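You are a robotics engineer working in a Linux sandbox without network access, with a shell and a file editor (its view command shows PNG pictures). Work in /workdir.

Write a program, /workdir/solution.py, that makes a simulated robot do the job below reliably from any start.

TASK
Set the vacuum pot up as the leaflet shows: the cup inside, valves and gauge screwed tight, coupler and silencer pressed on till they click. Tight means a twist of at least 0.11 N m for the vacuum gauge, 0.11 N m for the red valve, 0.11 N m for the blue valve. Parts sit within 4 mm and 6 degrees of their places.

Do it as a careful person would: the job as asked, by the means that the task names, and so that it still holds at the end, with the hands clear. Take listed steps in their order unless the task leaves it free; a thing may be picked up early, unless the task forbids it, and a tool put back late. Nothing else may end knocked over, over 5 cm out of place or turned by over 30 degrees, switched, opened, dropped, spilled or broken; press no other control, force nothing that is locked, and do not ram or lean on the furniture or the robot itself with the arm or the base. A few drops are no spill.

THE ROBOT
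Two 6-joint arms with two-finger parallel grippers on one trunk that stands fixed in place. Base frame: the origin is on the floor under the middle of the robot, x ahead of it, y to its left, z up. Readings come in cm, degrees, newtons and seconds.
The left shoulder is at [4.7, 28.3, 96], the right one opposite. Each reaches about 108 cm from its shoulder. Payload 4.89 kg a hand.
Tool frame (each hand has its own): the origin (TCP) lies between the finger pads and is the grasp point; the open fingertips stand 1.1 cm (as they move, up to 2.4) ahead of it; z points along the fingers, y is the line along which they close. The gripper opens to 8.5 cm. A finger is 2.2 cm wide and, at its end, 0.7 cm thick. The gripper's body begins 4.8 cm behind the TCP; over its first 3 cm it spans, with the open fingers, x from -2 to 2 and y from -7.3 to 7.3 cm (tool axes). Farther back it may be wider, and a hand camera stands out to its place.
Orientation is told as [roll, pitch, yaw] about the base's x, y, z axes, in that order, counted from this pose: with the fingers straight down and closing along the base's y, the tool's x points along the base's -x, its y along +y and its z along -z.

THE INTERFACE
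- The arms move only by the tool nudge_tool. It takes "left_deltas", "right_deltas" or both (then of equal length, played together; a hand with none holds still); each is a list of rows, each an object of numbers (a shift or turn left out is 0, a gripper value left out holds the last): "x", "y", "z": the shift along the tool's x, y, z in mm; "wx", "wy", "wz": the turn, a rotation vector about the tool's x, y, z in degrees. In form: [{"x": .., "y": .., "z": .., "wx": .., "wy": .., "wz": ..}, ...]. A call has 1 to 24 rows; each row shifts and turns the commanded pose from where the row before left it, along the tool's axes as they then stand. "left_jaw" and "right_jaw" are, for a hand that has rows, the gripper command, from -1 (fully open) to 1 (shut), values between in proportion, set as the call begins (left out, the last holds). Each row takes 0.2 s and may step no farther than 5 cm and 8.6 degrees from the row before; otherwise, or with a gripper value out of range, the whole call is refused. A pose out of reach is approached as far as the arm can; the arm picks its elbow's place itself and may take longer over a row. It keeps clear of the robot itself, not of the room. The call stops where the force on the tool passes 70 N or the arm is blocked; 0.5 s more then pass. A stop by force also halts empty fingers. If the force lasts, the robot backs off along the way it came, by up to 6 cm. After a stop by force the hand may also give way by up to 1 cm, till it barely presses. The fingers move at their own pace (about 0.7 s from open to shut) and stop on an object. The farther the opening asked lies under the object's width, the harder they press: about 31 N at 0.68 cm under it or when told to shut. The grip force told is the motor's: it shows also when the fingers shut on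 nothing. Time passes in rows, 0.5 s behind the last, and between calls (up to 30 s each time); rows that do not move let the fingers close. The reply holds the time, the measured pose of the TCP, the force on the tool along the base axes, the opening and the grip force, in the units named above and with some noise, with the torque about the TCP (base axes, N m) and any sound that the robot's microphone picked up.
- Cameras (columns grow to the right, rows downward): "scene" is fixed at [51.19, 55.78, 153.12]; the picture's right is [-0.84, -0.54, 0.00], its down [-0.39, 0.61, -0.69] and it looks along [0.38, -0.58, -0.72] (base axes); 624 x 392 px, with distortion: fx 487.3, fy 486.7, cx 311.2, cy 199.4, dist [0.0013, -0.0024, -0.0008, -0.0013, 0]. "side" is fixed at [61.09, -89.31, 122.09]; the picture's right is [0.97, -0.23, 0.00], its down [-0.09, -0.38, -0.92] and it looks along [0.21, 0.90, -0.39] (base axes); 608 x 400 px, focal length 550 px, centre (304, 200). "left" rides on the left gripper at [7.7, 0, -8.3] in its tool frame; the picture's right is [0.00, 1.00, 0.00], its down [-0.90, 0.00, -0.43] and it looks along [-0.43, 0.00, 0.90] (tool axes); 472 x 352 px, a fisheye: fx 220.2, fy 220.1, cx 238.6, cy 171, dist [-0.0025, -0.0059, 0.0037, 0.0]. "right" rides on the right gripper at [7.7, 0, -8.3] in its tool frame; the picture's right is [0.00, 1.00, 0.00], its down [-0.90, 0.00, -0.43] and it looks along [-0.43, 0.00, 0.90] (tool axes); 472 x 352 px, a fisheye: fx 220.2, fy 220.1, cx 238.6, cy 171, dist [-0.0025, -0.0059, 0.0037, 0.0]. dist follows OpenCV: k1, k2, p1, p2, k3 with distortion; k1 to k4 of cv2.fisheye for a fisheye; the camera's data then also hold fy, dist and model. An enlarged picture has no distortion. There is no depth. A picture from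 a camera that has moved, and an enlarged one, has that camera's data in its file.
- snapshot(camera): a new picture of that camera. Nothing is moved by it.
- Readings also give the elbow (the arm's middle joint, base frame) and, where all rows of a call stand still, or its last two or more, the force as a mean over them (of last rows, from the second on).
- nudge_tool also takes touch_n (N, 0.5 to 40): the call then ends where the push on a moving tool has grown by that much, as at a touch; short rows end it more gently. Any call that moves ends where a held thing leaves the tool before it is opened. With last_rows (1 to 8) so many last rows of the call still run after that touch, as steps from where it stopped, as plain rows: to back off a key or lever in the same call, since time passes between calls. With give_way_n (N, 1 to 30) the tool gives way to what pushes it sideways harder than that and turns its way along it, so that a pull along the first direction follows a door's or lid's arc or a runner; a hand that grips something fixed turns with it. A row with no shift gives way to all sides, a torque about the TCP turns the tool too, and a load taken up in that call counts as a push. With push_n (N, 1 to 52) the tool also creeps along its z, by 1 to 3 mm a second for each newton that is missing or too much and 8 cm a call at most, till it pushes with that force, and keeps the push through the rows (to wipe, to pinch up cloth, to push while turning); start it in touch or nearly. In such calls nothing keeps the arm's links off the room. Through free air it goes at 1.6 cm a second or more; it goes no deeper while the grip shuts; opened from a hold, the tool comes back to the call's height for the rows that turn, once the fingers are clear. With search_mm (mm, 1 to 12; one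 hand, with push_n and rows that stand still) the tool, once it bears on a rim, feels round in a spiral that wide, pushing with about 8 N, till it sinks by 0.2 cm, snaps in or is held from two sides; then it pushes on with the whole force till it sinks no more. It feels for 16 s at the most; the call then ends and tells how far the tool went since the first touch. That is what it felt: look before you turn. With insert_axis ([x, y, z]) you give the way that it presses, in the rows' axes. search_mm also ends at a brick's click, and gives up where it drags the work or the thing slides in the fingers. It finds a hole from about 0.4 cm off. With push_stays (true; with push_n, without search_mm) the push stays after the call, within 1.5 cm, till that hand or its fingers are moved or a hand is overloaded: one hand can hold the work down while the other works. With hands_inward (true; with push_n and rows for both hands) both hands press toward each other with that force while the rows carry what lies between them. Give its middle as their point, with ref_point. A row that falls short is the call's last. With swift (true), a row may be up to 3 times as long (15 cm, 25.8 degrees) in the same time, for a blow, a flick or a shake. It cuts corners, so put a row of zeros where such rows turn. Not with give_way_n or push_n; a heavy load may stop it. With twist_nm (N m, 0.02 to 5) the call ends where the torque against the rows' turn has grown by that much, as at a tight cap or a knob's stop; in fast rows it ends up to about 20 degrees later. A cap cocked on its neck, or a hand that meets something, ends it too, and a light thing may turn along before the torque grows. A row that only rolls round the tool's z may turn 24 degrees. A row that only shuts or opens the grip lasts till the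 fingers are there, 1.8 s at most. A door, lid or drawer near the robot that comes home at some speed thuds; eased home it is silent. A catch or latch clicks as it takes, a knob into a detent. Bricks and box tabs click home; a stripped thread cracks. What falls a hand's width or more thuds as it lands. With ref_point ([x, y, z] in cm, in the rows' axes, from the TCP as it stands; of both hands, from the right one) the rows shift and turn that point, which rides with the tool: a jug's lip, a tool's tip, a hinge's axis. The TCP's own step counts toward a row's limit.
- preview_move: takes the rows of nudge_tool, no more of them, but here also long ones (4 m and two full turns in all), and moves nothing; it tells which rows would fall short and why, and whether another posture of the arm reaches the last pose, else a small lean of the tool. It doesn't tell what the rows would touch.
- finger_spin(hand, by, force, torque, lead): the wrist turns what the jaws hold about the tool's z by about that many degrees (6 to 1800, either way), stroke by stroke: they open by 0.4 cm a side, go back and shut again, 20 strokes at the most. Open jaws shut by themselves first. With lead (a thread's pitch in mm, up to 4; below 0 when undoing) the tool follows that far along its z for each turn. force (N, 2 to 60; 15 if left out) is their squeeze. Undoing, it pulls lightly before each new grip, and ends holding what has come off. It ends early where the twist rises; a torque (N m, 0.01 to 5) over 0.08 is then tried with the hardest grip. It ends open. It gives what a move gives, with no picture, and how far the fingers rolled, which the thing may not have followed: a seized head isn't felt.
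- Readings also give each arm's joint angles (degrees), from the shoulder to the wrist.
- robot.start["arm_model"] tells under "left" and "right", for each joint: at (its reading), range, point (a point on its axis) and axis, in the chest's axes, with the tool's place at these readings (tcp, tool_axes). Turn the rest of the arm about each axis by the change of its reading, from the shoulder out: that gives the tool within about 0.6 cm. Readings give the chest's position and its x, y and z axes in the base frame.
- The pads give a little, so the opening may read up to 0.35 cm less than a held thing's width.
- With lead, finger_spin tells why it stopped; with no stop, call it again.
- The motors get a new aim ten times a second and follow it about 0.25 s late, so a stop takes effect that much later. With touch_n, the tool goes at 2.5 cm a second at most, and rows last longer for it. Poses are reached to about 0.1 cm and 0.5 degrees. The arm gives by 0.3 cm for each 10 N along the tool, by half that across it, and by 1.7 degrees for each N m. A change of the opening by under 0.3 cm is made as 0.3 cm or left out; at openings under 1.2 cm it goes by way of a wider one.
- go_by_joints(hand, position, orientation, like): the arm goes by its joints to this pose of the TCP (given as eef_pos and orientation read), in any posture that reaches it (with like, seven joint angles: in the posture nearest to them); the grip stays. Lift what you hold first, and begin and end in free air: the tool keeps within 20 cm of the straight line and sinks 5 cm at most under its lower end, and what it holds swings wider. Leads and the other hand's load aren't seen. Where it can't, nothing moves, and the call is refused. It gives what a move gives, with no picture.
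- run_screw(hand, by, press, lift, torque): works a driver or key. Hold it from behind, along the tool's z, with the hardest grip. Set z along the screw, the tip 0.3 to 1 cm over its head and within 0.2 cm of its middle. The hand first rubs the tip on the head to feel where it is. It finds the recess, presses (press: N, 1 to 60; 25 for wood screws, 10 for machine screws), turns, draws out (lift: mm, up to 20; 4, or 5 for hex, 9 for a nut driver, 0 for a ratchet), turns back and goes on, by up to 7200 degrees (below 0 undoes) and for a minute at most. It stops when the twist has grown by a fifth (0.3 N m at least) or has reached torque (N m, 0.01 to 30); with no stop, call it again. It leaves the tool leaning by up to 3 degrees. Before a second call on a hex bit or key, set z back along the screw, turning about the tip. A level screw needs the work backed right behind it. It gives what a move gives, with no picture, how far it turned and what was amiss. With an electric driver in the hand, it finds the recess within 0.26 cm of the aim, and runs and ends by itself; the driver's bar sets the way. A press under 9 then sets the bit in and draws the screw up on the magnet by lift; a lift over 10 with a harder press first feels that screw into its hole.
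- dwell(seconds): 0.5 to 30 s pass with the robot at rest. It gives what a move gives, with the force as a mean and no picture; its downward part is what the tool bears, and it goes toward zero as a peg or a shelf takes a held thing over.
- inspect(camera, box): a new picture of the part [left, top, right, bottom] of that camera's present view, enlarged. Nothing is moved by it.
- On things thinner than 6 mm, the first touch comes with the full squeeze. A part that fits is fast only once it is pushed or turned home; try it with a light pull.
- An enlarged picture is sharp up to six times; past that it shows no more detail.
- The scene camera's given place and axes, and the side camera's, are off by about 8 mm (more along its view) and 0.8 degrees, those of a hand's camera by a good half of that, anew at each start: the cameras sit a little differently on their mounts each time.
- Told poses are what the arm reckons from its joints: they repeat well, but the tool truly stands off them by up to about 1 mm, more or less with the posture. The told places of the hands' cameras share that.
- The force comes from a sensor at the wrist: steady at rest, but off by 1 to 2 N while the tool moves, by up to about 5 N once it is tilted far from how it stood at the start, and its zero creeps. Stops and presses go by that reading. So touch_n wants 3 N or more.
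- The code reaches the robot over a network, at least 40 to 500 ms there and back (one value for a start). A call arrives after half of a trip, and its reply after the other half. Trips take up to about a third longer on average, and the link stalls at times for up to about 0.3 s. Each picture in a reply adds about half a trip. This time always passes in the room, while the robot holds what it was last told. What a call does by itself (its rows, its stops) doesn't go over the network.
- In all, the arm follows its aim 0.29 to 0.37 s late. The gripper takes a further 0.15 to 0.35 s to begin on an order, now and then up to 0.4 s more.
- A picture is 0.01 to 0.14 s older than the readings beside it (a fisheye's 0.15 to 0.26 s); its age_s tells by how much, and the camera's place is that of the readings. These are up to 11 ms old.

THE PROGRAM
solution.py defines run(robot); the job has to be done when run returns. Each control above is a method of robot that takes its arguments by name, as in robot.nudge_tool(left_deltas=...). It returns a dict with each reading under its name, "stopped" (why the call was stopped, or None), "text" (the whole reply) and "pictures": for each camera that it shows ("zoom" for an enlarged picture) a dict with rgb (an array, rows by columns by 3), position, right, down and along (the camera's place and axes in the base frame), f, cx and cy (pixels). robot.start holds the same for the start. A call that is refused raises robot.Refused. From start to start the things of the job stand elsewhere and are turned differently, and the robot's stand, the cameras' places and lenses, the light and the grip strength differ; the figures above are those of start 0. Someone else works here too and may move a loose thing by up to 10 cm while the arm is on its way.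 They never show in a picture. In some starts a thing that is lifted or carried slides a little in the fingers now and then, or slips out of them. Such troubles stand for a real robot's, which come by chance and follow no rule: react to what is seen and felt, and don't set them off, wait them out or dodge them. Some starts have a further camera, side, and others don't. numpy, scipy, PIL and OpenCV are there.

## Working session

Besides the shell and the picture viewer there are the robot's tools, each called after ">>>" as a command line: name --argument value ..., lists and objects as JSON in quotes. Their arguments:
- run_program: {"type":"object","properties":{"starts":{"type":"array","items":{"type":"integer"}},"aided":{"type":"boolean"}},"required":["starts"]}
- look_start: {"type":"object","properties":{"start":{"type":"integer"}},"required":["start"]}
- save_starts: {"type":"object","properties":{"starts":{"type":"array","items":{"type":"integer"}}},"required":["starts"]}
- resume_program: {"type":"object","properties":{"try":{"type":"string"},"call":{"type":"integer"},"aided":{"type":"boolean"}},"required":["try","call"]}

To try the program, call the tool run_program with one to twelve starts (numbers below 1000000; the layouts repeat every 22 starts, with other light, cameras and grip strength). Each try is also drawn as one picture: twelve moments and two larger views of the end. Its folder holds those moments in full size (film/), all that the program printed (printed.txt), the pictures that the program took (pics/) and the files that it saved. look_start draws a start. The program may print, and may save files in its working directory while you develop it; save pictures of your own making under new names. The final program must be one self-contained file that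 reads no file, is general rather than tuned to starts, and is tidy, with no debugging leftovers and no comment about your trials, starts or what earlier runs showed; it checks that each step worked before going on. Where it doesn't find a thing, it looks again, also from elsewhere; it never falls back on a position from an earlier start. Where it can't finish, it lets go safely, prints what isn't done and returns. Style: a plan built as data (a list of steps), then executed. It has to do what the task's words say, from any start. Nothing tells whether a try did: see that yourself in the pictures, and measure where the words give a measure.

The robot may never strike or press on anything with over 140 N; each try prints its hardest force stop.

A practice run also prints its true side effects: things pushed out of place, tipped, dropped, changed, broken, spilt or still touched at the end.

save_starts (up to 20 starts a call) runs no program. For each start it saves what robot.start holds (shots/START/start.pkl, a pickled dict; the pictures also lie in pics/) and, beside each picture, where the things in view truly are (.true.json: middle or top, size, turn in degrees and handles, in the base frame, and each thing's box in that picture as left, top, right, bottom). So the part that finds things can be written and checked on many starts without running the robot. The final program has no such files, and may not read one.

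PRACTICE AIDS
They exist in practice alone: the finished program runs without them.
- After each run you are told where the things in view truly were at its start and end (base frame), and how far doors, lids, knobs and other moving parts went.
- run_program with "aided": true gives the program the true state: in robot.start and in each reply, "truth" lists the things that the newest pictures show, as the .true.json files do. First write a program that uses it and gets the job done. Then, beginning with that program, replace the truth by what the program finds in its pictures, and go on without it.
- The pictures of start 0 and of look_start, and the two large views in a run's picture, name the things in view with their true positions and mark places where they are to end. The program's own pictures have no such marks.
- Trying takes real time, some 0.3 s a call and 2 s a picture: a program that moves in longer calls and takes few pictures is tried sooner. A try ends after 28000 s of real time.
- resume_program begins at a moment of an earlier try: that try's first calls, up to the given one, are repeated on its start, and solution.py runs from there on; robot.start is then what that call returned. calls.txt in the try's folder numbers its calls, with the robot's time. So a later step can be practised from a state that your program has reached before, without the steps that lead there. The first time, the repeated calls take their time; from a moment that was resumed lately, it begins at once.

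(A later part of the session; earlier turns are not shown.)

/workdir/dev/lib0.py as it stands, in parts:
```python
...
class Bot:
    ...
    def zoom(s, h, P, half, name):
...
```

>>> run_program --starts '[116,117,118,119,120,121,122,126]'

```text
start 116: the program ran to its end; ended at 1481 s after 591 calls; force stops 0; side effects: none; picture: runs/032_start116/film.png
truly, at the start (base frame, cm): vacuum pot middle [83.4, -7.4, 78.2], turned -87.0 degrees; silicone cup middle [64.7, 5.3, 77.0], turned -175.0 degrees; gasket middle [82.8, 13.1, 74.9], turned 92.0 degrees; pot lid middle [83.0, -29.7, 75.8], turned -173.0 degrees; red valve middle [64.2, 12.3, 75.0], turned -96.0 degrees; blue valve middle [67.9, 19.5, 75.0], turned 75.0 degrees; vacuum gauge middle [67.8, -10.2, 77.6], turned 81.0 degrees; hose coupler middle [59.2, -8.0, 75.0], turned 148.0 degrees; silencer middle [59.8, -2.1, 74.8], turned 146.0 degrees; fittings board middle [66.4, -14.9, 74.9], turned -92.0 degrees; thumb nut middle [77.5, 57.0, 85.3], turned -90.0 degrees; clogged roller middle [77.5, 57.0, 80.7], turned -90.0 degrees
truly, at the end (base frame, cm): vacuum pot middle [83.8, -13.5, 78.2], turned -93.0 degrees; silicone cup middle [83.8, -13.4, 77.9], turned 180.0 degrees; gasket middle [83.7, -13.5, 82.7], turned 84.0 degrees; pot lid middle [83.6, -13.5, 84.7], turned -36.0 degrees; red valve middle [85.1, -17.6, 87.3], turned -104.0 degrees; blue valve middle [79.3, -12.9, 87.3], turned 130.0 degrees; vacuum gauge middle [86.3, -9.9, 87.3], turned 72.0 degrees; hose coupler middle [85.4, -17.7, 91.1], turned -155.0 degrees; silencer middle [79.1, -13.0, 90.6], turned 107.0 degrees; thumb nut middle [77.5, 57.0, 85.3], turned -90.0 degrees; clogged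 roller middle [77.5, 57.0, 80.7], turned -90.0 degrees; scrap tray middle [70.0, 69.0, 75.6], turned -90.0 degrees
Done: the table looked over.
Done: the cup in the pot.
Done: the gasket on the rim.
Done: the lid in the gasket.
Done: the pot within reach.
The red valve took a twist of 0.29 N m.
Done: the red valve tight on the red stud.
The blue valve took a twist of 0.22 N m.
Done: the blue valve tight on the blue stud.
The gauge took a twist of 0.32 N m.
Done: the gauge tight on the black stud.
Done: the coupler clicked onto the red valve.
Done: the silencer clicked onto the blue valve.

start 117: the program ran to its end; ended at 1474 s after 635 calls; force stops 0; side effects: none; picture: runs/032_start117/film.png
truly, at the start (base frame, cm): vacuum pot middle [91.7, -1.3, 78.2], turned -86.0 degrees; silicone cup middle [72.5, 21.0, 77.0], turned 28.0 degrees; gasket middle [90.6, 22.7, 74.9], turned 96.0 degrees; pot lid middle [90.2, -22.3, 75.8], turned 176.0 degrees; red valve middle [68.6, -10.6, 75.0], turned 19.0 degrees; blue valve middle [78.9, 9.6, 75.0], turned 90.0 degrees; vacuum gauge middle [71.6, 4.5, 76.7], turned 176.0 degrees; hose coupler middle [70.0, -20.2, 75.0], turned 63.0 degrees; silencer middle [80.7, -22.0, 74.8], turned 174.0 degrees; fittings board middle [75.3, -7.0, 74.9], turned -90.0 degrees
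truly, at the end (base frame, cm): vacuum pot middle [87.9, 25.8, 78.2], turned -87.0 degrees; silicone cup middle [88.0, 25.7, 77.9], turned 23.0 degrees; gasket middle [87.9, 26.0, 82.7], turned 94.0 degrees; pot lid middle [87.9, 26.1, 84.7], turned -51.0 degrees; red valve middle [88.6, 21.9, 87.3], turned -161.0 degrees; blue valve middle [83.8, 28.0, 87.3], turned 167.0 degrees; vacuum gauge middle [91.4, 28.9, 87.3], turned 175.0 degrees; hose coupler middle [88.7, 21.7, 91.1], turned -134.0 degrees; silencer middle [83.7, 27.7, 90.6], turned -107.0 degrees
Done: the table looked over.
Trouble with the cup in the pot: the cup has moved.
Done: the cup in the pot.
Done: the gasket on the rim.
Done: the lid in the gasket.
Done: the pot within reach.
The red valve took a twist of 0.20 N m.
Done: the red valve tight on the red stud.
The blue valve took a twist of 0.30 N m.
Done: the blue valve tight on the blue stud.
The gauge took a twist of 0.28 N m.
Done: the gauge tight on the black stud.
Done: the coupler clicked onto the red valve.
Done: the silencer clicked onto the blue valve.

start 118: the program ran to its end; ended at 1264 s after 495 calls; force stops 0; side effects: none; picture: runs/032_start118/film.png
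truly, at the start (base frame, cm): vacuum pot middle [94.2, 3.6, 78.2], turned -6.0 degrees; silicone cup middle [76.6, 27.1, 77.0], turned 159.0 degrees; gasket middle [94.0, 33.7, 74.9], turned 91.0 degrees; pot lid middle [92.8, -19.7, 75.8], turned 114.0 degrees; red valve middle [76.5, 17.4, 75.0], turned -45.0 degrees; blue valve middle [74.7, -3.2, 75.9], turned -79.0 degrees; vacuum gauge middle [72.2, -23.2, 76.7], turned 128.0 degrees; hose coupler middle [81.3, 10.6, 75.0], turned -98.0 degrees; silencer middle [79.2, -20.7, 74.8], turned 159.0 degrees; fittings board middle [75.3, -2.0, 74.9], turned -90.0 degrees
truly, at the end (base frame, cm): vacuum pot middle [87.1, 26.8, 78.2], turned -6.0 degrees; silicone cup middle [87.1, 26.7, 77.9], turned 159.0 degrees; gasket middle [87.1, 26.7, 82.7], turned 89.0 degrees; pot lid middle [87.2, 26.7, 84.7], turned 65.0 degrees; red valve middle [91.0, 29.5, 87.3], turned 160.0 degrees; blue valve middle [87.6, 22.5, 87.3], turned 162.0 degrees; vacuum gauge middle [83.1, 28.6, 87.3], turned 125.0 degrees; hose coupler middle [90.9, 29.3, 91.1], turned 162.0 degrees; silencer middle [87.5, 22.2, 90.6], turned 136.0 degrees
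Done: the table looked over.
Done: the cup in the pot.
Done: the gasket on the rim.
Done: the lid in the gasket.
Done: the pot within reach.
The red valve took a twist of 0.38 N m.
Done: the red valve tight on the red stud.
The blue valve took a twist of 0.35 N m.
Done: the blue valve tight on the blue stud.
The gauge took a twist of 0.31 N m.
Done: the gauge tight on the black stud.
Done: the coupler clicked onto the red valve.
Done: the silencer clicked onto the blue valve.

start 119: the program ran to its end; ended at 1557 s after 564 calls; force stops 0; side effects: none; picture: runs/032_start119/film.png
truly, at the start (base frame, cm): vacuum pot middle [85.3, 5.6, 78.2], turned -92.0 degrees; silicone cup middle [70.0, 28.7, 77.0], turned 179.0 degrees; gasket middle [88.0, 32.7, 74.9], turned 21.0 degrees; pot lid middle [90.0, -16.7, 75.8], turned 126.0 degrees; red valve middle [74.3, -15.8, 75.0], turned 143.0 degrees; blue valve middle [66.4, -11.2, 75.3], turned -142.0 degrees; vacuum gauge middle [70.0, 13.2, 77.6], turned -102.0 degrees; hose coupler middle [65.7, 5.8, 75.0], turned 80.0 degrees; silencer middle [67.5, -18.9, 74.8], turned -19.0 degrees; thumb nut middle [82.5, 72.0, 85.3], turned -90.0 degrees; fittings board middle [70.3, 3.0, 74.9], turned -90.0 degrees; clogged roller middle [82.5, 72.0, 80.7], turned -90.0 degrees
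truly, at the end (base frame, cm): vacuum pot middle [82.1, 14.6, 78.2], turned -97.0 degrees; silicone cup middle [82.1, 14.4, 77.9], turned 174.0 degrees; gasket middle [82.1, 14.5, 82.7], turned 16.0 degrees; pot lid middle [82.0, 14.4, 84.7], turned 4.0 degrees; red valve middle [86.2, 12.7, 87.3], turned 152.0 degrees; blue valve middle [78.1, 12.2, 87.3], turned -152.0 degrees; vacuum gauge middle [81.7, 18.9, 87.3], turned -102.0 degrees; hose coupler middle [86.0, 12.5, 91.1], turned -108.0 degrees; silencer middle [78.2, 11.9, 90.6], turned 121.0 degrees; thumb nut middle [82.5, 72.0, 85.3], turned -90.0 degrees
Done: the table looked over.
Done: the cup in the pot.
Done: the gasket on the rim.
Done: the lid in the gasket.
Done: the pot within reach.
The red valve took a twist of 0.24 N m.
Done: the red valve tight on the red stud.
The blue valve took a twist of 0.26 N m.
Done: the blue valve tight on the blue stud.
The gauge took a twist of 0.26 N m.
Done: the gauge tight on the black stud.
Trouble with the coupler clicked onto the red valve: the coupler does not sit right.
Done: the silencer clicked onto the blue valve.
Done: the coupler clicked onto the red valve.

start 120: the program ran to its end; ended at 1525 s after 493 calls; force stops 0; side effects: none; picture: runs/032_start120/film.png
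truly, at the start (base frame, cm): vacuum pot middle [86.8, 7.4, 78.2], turned -1.0 degrees; silicone cup middle [64.4, 36.3, 77.0], turned -36.0 degrees; gasket middle [80.6, 38.6, 74.9], turned 102.0 degrees; pot lid middle [81.6, -13.7, 75.8], turned 155.0 degrees; red valve middle [74.3, 20.1, 75.0], turned -42.0 degrees; blue valve middle [72.7, 0.6, 75.0], turned 161.0 degrees; vacuum gauge middle [60.5, 17.5, 76.7], turned 178.0 degrees; hose coupler middle [66.5, -20.0, 75.0], turned -134.0 degrees; silencer middle [63.2, -18.4, 74.8], turned 110.0 degrees; fittings board middle [65.3, 3.0, 74.9], turned -90.0 degrees
truly, at the end (base frame, cm): vacuum pot middle [86.5, 29.1, 78.2], turned -1.0 degrees; silicone cup middle [86.5, 29.0, 77.9], turned -29.0 degrees; gasket middle [86.5, 29.2, 82.7], turned 100.0 degrees; pot lid middle [86.4, 29.2, 84.7], turned -11.0 degrees; red valve middle [89.8, 26.5, 87.3], turned 164.0 degrees; blue valve middle [82.3, 27.6, 87.3], turned 46.0 degrees; vacuum gauge middle [87.3, 33.7, 87.3], turned 178.0 degrees; hose coupler middle [89.7, 26.3, 91.1], turned -120.0 degrees; silencer middle [82.1, 27.8, 90.6], turned 118.0 degrees; thumb nut middle [77.5, 72.0, 85.3], turned -90.0 degrees; clogged roller middle [77.5, 72.0, 80.7], turned -90.0 degrees
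Done: the table looked over.
Done: the cup in the pot.
Done: the gasket on the rim.
Done: the lid in the gasket.
Done: the pot within reach.
The red valve took a twist of 0.29 N m.
Done: the red valve tight on the red stud.
The blue valve took a twist of 0.24 N m.
Done: the blue valve tight on the blue stud.
The gauge took a twist of 0.41 N m.
Done: the gauge tight on the black stud.
Done: the coupler clicked onto the red valve.
Done: the silencer clicked onto the blue valve.

start 121: the program ran to its end; ended at 1516 s after 628 calls; force stops 0; side effects: none; picture: runs/032_start121/film.png
truly, at the start (base frame, cm): vacuum pot middle [85.3, 0.4, 78.2], turned -93.0 degrees; silicone cup middle [63.5, 16.3, 77.0], turned -143.0 degrees; gasket middle [82.8, 29.4, 74.9], turned 30.0 degrees; pot lid middle [87.7, -18.7, 75.8], turned 91.0 degrees; red valve middle [60.1, 5.4, 75.0], turned 69.0 degrees; blue valve middle [66.8, 9.1, 75.4], turned 114.0 degrees; vacuum gauge middle [65.6, -27.7, 76.7], turned -82.0 degrees; hose coupler middle [70.3, -15.7, 75.0], turned 8.0 degrees; silencer middle [75.8, -11.3, 74.8], turned 167.0 degrees; thumb nut middle [77.5, 62.0, 85.3], turned -90.0 degrees; fittings board middle [65.3, -7.0, 74.9], turned -90.0 degrees; clogged roller middle [77.5, 62.0, 80.7], turned -90.0 degrees
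truly, at the end (base frame, cm): vacuum pot middle [84.4, 20.0, 78.2], turned -93.0 degrees; silicone cup middle [84.4, 19.9, 77.9], turned -143.0 degrees; gasket middle [84.5, 20.0, 82.7], turned 29.0 degrees; pot lid middle [84.5, 20.0, 84.7], turned -17.0 degrees; red valve middle [87.5, 17.0, 87.3], turned -136.0 degrees; blue valve middle [80.4, 19.0, 87.3], turned 88.0 degrees; vacuum gauge middle [85.8, 24.4, 87.3], turned -82.0 degrees; hose coupler middle [87.6, 16.8, 91.1], turned -121.0 degrees; silencer middle [80.2, 19.0, 90.6], turned 85.0 degrees; thumb nut middle [77.5, 62.0, 85.3], turned -90.0 degrees; clogged roller middle [77.5, 62.0, 80.7], turned -90.0 degrees; scrap tray middle [70.0, 74.0, 75.6], turned -90.0 degrees
Done: the table looked over.
Done: the cup in the pot.
Done: the gasket on the rim.
Done: the lid in the gasket.
Done: the pot within reach.
The red valve took a twist of 0.36 N m.
Done: the red valve tight on the red stud.
The blue valve took a twist of 0.28 N m.
Done: the blue valve tight on the blue stud.
The gauge took a twist of 0.31 N m.
Done: the gauge tight on the black stud.
Done: the coupler clicked onto the red valve.
Trouble with the silencer clicked onto the blue valve: the silencer slipped out of the fingers.
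Trouble with the silencer clicked onto the blue valve: the silencer does not go onto its seat.
Done: the silencer clicked onto the blue valve.

start 122: the program ran to its end; ended at 1623 s after 594 calls; force stops 0; side effects: none; picture: runs/032_start122/film.png
truly, at the start (base frame, cm): vacuum pot middle [91.5, 4.9, 78.2], turned 98.0 degrees; silicone cup middle [71.2, 22.6, 77.0], turned 75.0 degrees; gasket middle [86.4, 26.7, 74.9], turned -93.0 degrees; pot lid middle [92.5, -22.3, 75.8], turned 94.0 degrees; red valve middle [66.2, -10.3, 75.0], turned -7.0 degrees; blue valve middle [83.1, -9.0, 75.0], turned -34.0 degrees; vacuum gauge middle [71.6, 14.2, 76.7], turned -121.0 degrees; hose coupler middle [77.6, 4.2, 75.0], turned 63.0 degrees; silencer middle [75.0, -22.3, 74.8], turned -148.0 degrees
truly, at the end (base frame, cm): vacuum pot middle [86.7, 28.3, 78.2], turned 97.0 degrees; silicone cup middle [86.7, 28.2, 77.9], turned 74.0 degrees; gasket middle [86.7, 28.4, 82.7], turned -95.0 degrees; pot lid middle [86.7, 28.4, 84.7], turned 45.0 degrees; red valve middle [91.3, 29.6, 87.3], turned 99.0 degrees; blue valve middle [85.5, 24.3, 87.3], turned -169.0 degrees; vacuum gauge middle [83.5, 31.5, 87.3], turned -122.0 degrees; hose coupler middle [91.0, 29.6, 91.1], turned 165.0 degrees; silencer middle [85.6, 24.0, 90.6], turned 135.0 degrees; thumb nut middle [82.5, 67.0, 85.3], turned -90.0 degrees; clogged roller middle [82.5, 67.0, 80.7], turned -90.0 degrees
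Done: the table looked over.
Trouble with the cup in the pot: the cup has moved.
Done: the cup in the pot.
Done: the gasket on the rim.
Done: the lid in the gasket.
Done: the pot within reach.
The red valve took a twist of 0.21 N m.
Done: the red valve tight on the red stud.
The blue valve took a twist of 0.30 N m.
Done: the blue valve tight on the blue stud.
The gauge took a twist of 0.35 N m.
Done: the gauge tight on the black stud.
Done: the coupler clicked onto the red valve.
Trouble with the silencer clicked onto the blue valve: the silencer does not go onto its seat.
Done: the silencer clicked onto the blue valve.

start 126: the program ran to its end; ended at 1433 s after 542 calls; force stops 0; side effects: none; picture: runs/032_start126/film.png
truly, at the start (base frame, cm): vacuum pot middle [84.7, -1.9, 78.2], turned -106.0 degrees; silicone cup middle [66.9, 23.0, 77.0], turned 139.0 degrees; gasket middle [86.3, 22.7, 74.9], turned -100.0 degrees; pot lid middle [84.4, -28.4, 75.8], turned -31.0 degrees; red valve middle [67.4, -35.1, 75.0], turned -109.0 degrees; blue valve middle [62.0, 10.2, 75.0], turned 16.0 degrees; vacuum gauge middle [60.4, -13.2, 76.7], turned 1.0 degrees; hose coupler middle [60.0, -29.0, 75.0], turned -159.0 degrees; silencer middle [68.3, -8.7, 75.7], turned 68.0 degrees; fittings board middle [68.6, -3.7, 74.9], turned -90.0 degrees
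truly, at the end (base frame, cm): vacuum pot middle [80.8, 9.8, 78.2], turned -108.0 degrees; silicone cup middle [80.9, 9.7, 77.9], turned 138.0 degrees; gasket middle [80.9, 9.8, 82.7], turned -102.0 degrees; pot lid middle [81.0, 9.8, 84.7], turned -20.0 degrees; red valve middle [83.7, 6.6, 87.3], turned -139.0 degrees; blue valve middle [76.7, 9.3, 87.3], turned 147.0 degrees; vacuum gauge middle [82.5, 14.1, 87.3], turned 0.0 degrees; hose coupler middle [83.9, 6.4, 91.1], turned -121.0 degrees; silencer middle [76.5, 9.0, 90.6], turned 118.0 degrees; thumb nut middle [77.5, 57.0, 85.3], turned -90.0 degrees; clogged roller middle [77.5, 57.0, 80.7], turned -90.0 degrees; scrap tray middle [70.0, 69.0, 75.6], turned -90.0 degrees
Done: the table looked over.
Done: the cup in the pot.
Done: the gasket on the rim.
Done: the lid in the gasket.
Done: the pot within reach.
The red valve took a twist of 0.29 N m.
Done: the red valve tight on the red stud.
The blue valve took a twist of 0.34 N m.
Done: the blue valve tight on the blue stud.
The gauge took a twist of 0.31 N m.
Done: the gauge tight on the black stud.
Done: the coupler clicked onto the red valve.
Done: the silencer clicked onto the blue valve.
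```

View /workdir/runs/032_start121/film.png

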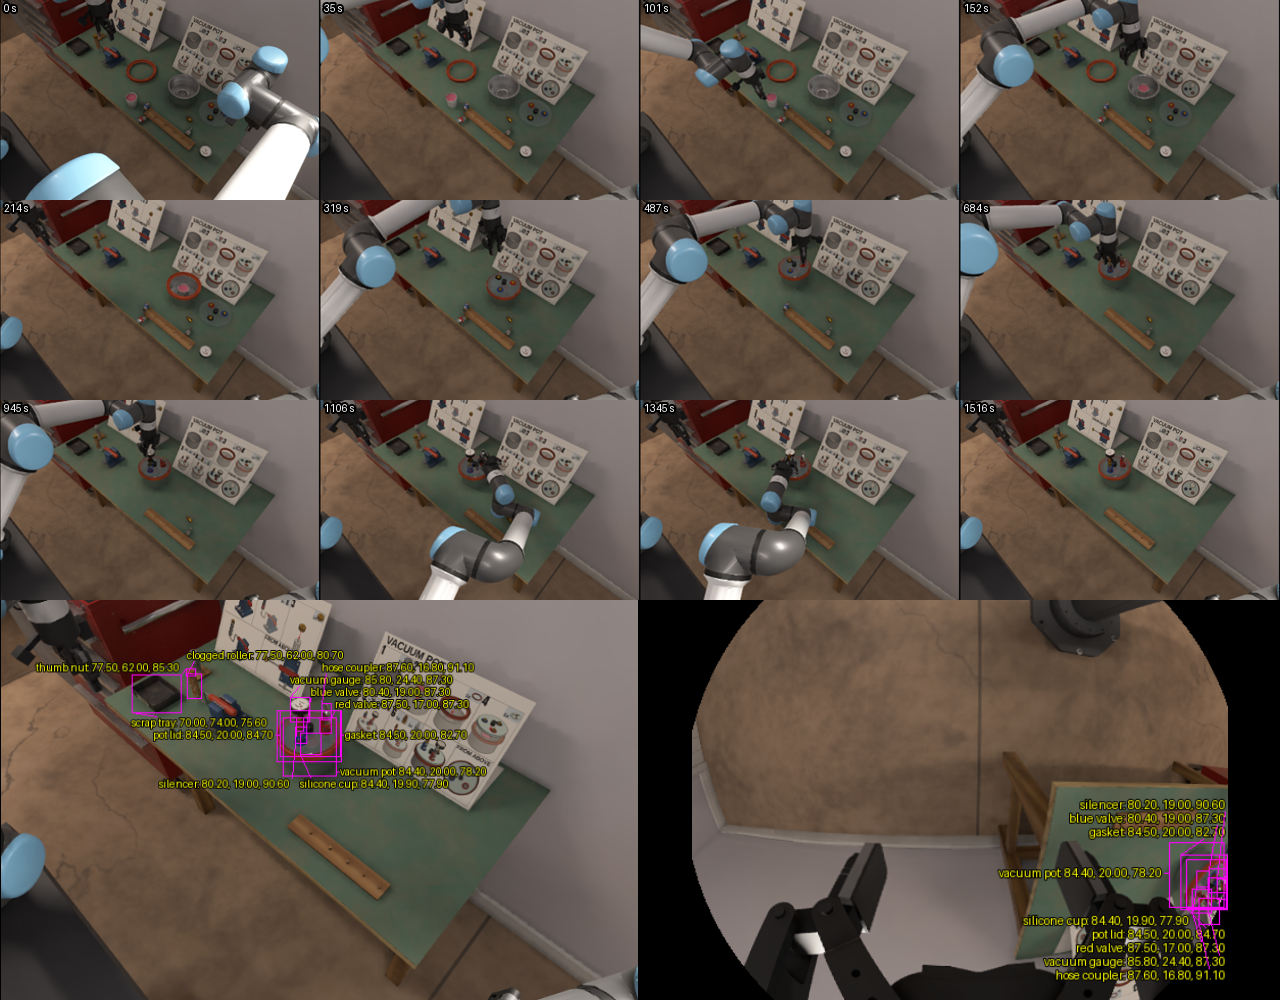

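```bash
cd /workdir; cmp solution.py runs/032_start121/solution.py && cmp solution.py runs/031_start110/solution.py && echo same; head -32 solution.py; grep -n "#" solution.py | cut -c1-140; python - <<'E'
import glob,os,cv2,numpy as np
ims=[]
for d in sorted(glob.glob('runs/031_*')+glob.glob('runs/032_*')):
    if not os.path.isdir(d): continue
    fs=sorted(glob.glob(d+'/pics/*zoom.png'),key=lambda f:int(os.path.basename(f).split('_')[0]))
    im=cv2.resize(cv2.imread(fs[-2]),(320,320)); cv2.putText(im,d[-8:],(4,16),0,0.55,(0,255,255),2); ims.append(im)
while len(ims)%5: ims.append(np.zeros_like(ims[0]))
cv2.imwrite('dev/ends.png',np.vstack([np.hstack(ims[i:i+5]) for i in range(0,len(ims),5)]))
E
```

```text
same
"""Sets up the vacuum pot as its leaflet shows.

The things are found by fitting their shapes to pictures from the hand cameras. PLAN, at the end, lists the steps;
run() works through them and checks each by sight, force or sound before it goes on.
"""
import math
import re
from collections import Counter
from dataclasses import dataclass, field, replace
from functools import lru_cache
from itertools import chain, combinations, islice, product, takewhile

import cv2
import numpy as np
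from scipy.spatial import cKDTree
from scipy.spatial.transform import Rotation

SIDES = ("left", "right")
X, Y, UP = np.eye(3)


class Trouble(Exception):
    """A step did not come out as it should."""


# ---------------------------------------------------------------- geometry

def unit(v):
    v = np.asarray(v, float)
    return v / (np.linalg.norm(v, axis=-1, keepdims=True) + 1e-12)


26:# ---------------------------------------------------------------- geometry
106:# ---------------------------------------------------------------- arms
280:# ---------------------------------------------------------------- pictures
484:# ---------------------------------------------------------------- shapes (cm; z is a thing's axis)
486:# Colour: middle and half-width of log(red / green), log(blue / green) and log(brightness / table's).
712:# The fingers' frame: its x is the tool's y, its y the tool's z.
729:# ---------------------------------------------------------------- fitting a shape to pictures
859:# ---------------------------------------------------------------- finding things on the table
1274:# ---------------------------------------------------------------- planning holds and ways
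1668:# ---------------------------------------------------------------- the robot at work
1694:    # ---- moving
1741:    # ---- looking
1903:    # ---- handling
2037:# ---------------------------------------------------------------- the steps of the job
2040:TURNING_GRIPS = {  # the width gripped, the opening that clears all round, the fingertips' level
```

View /workdir/dev/ends.png

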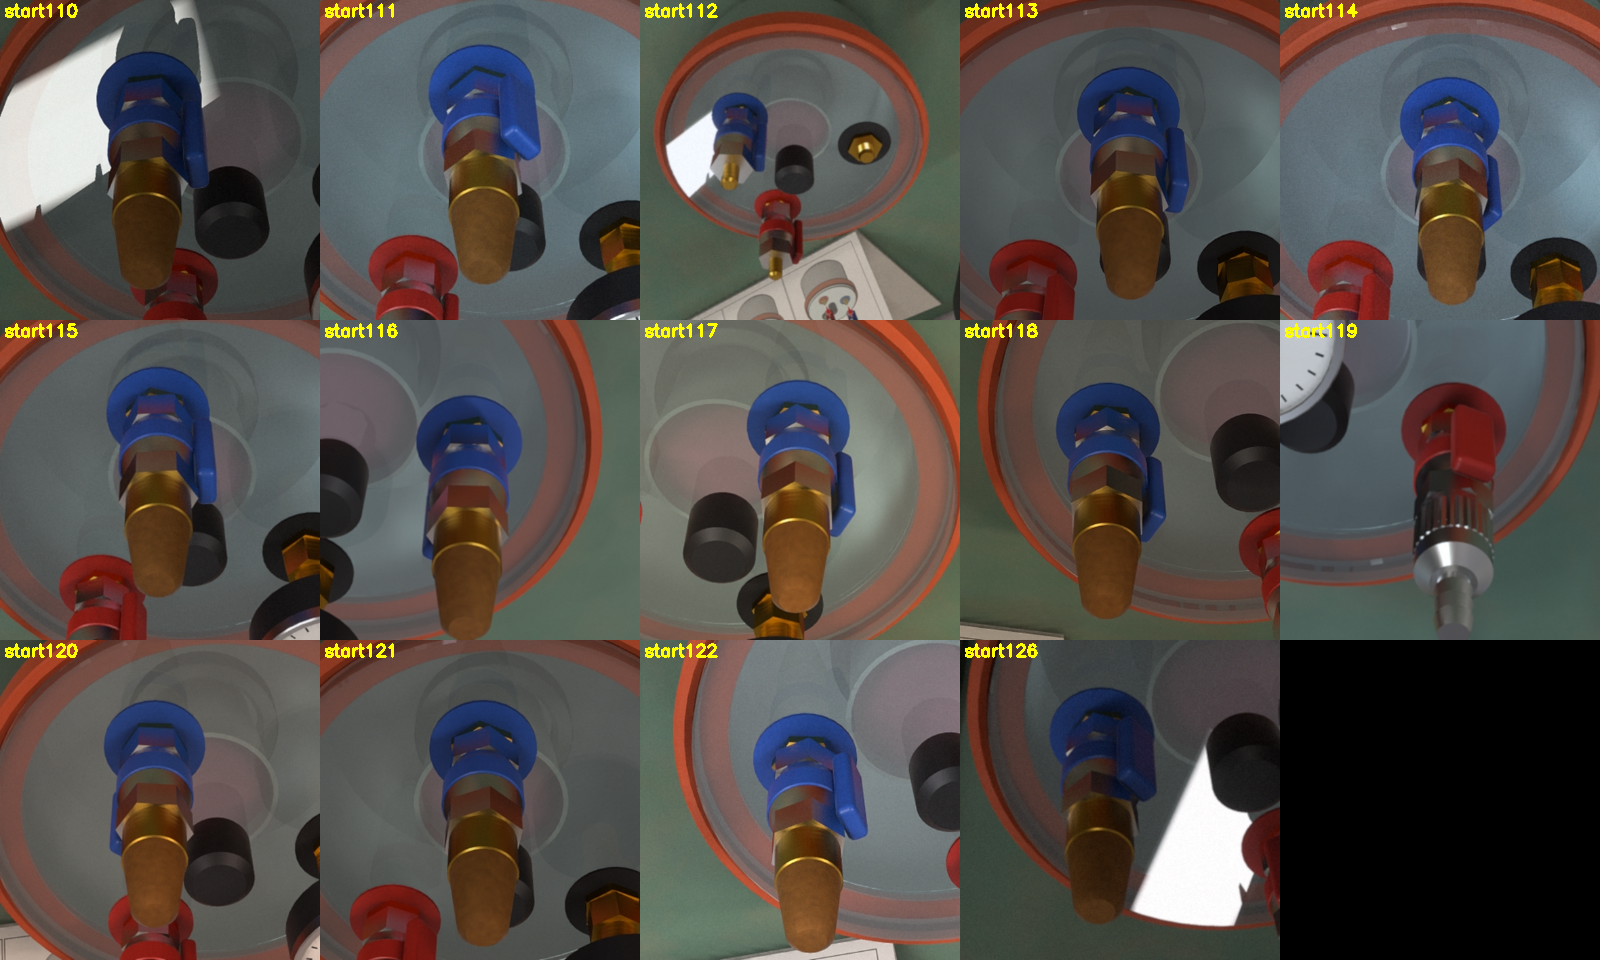

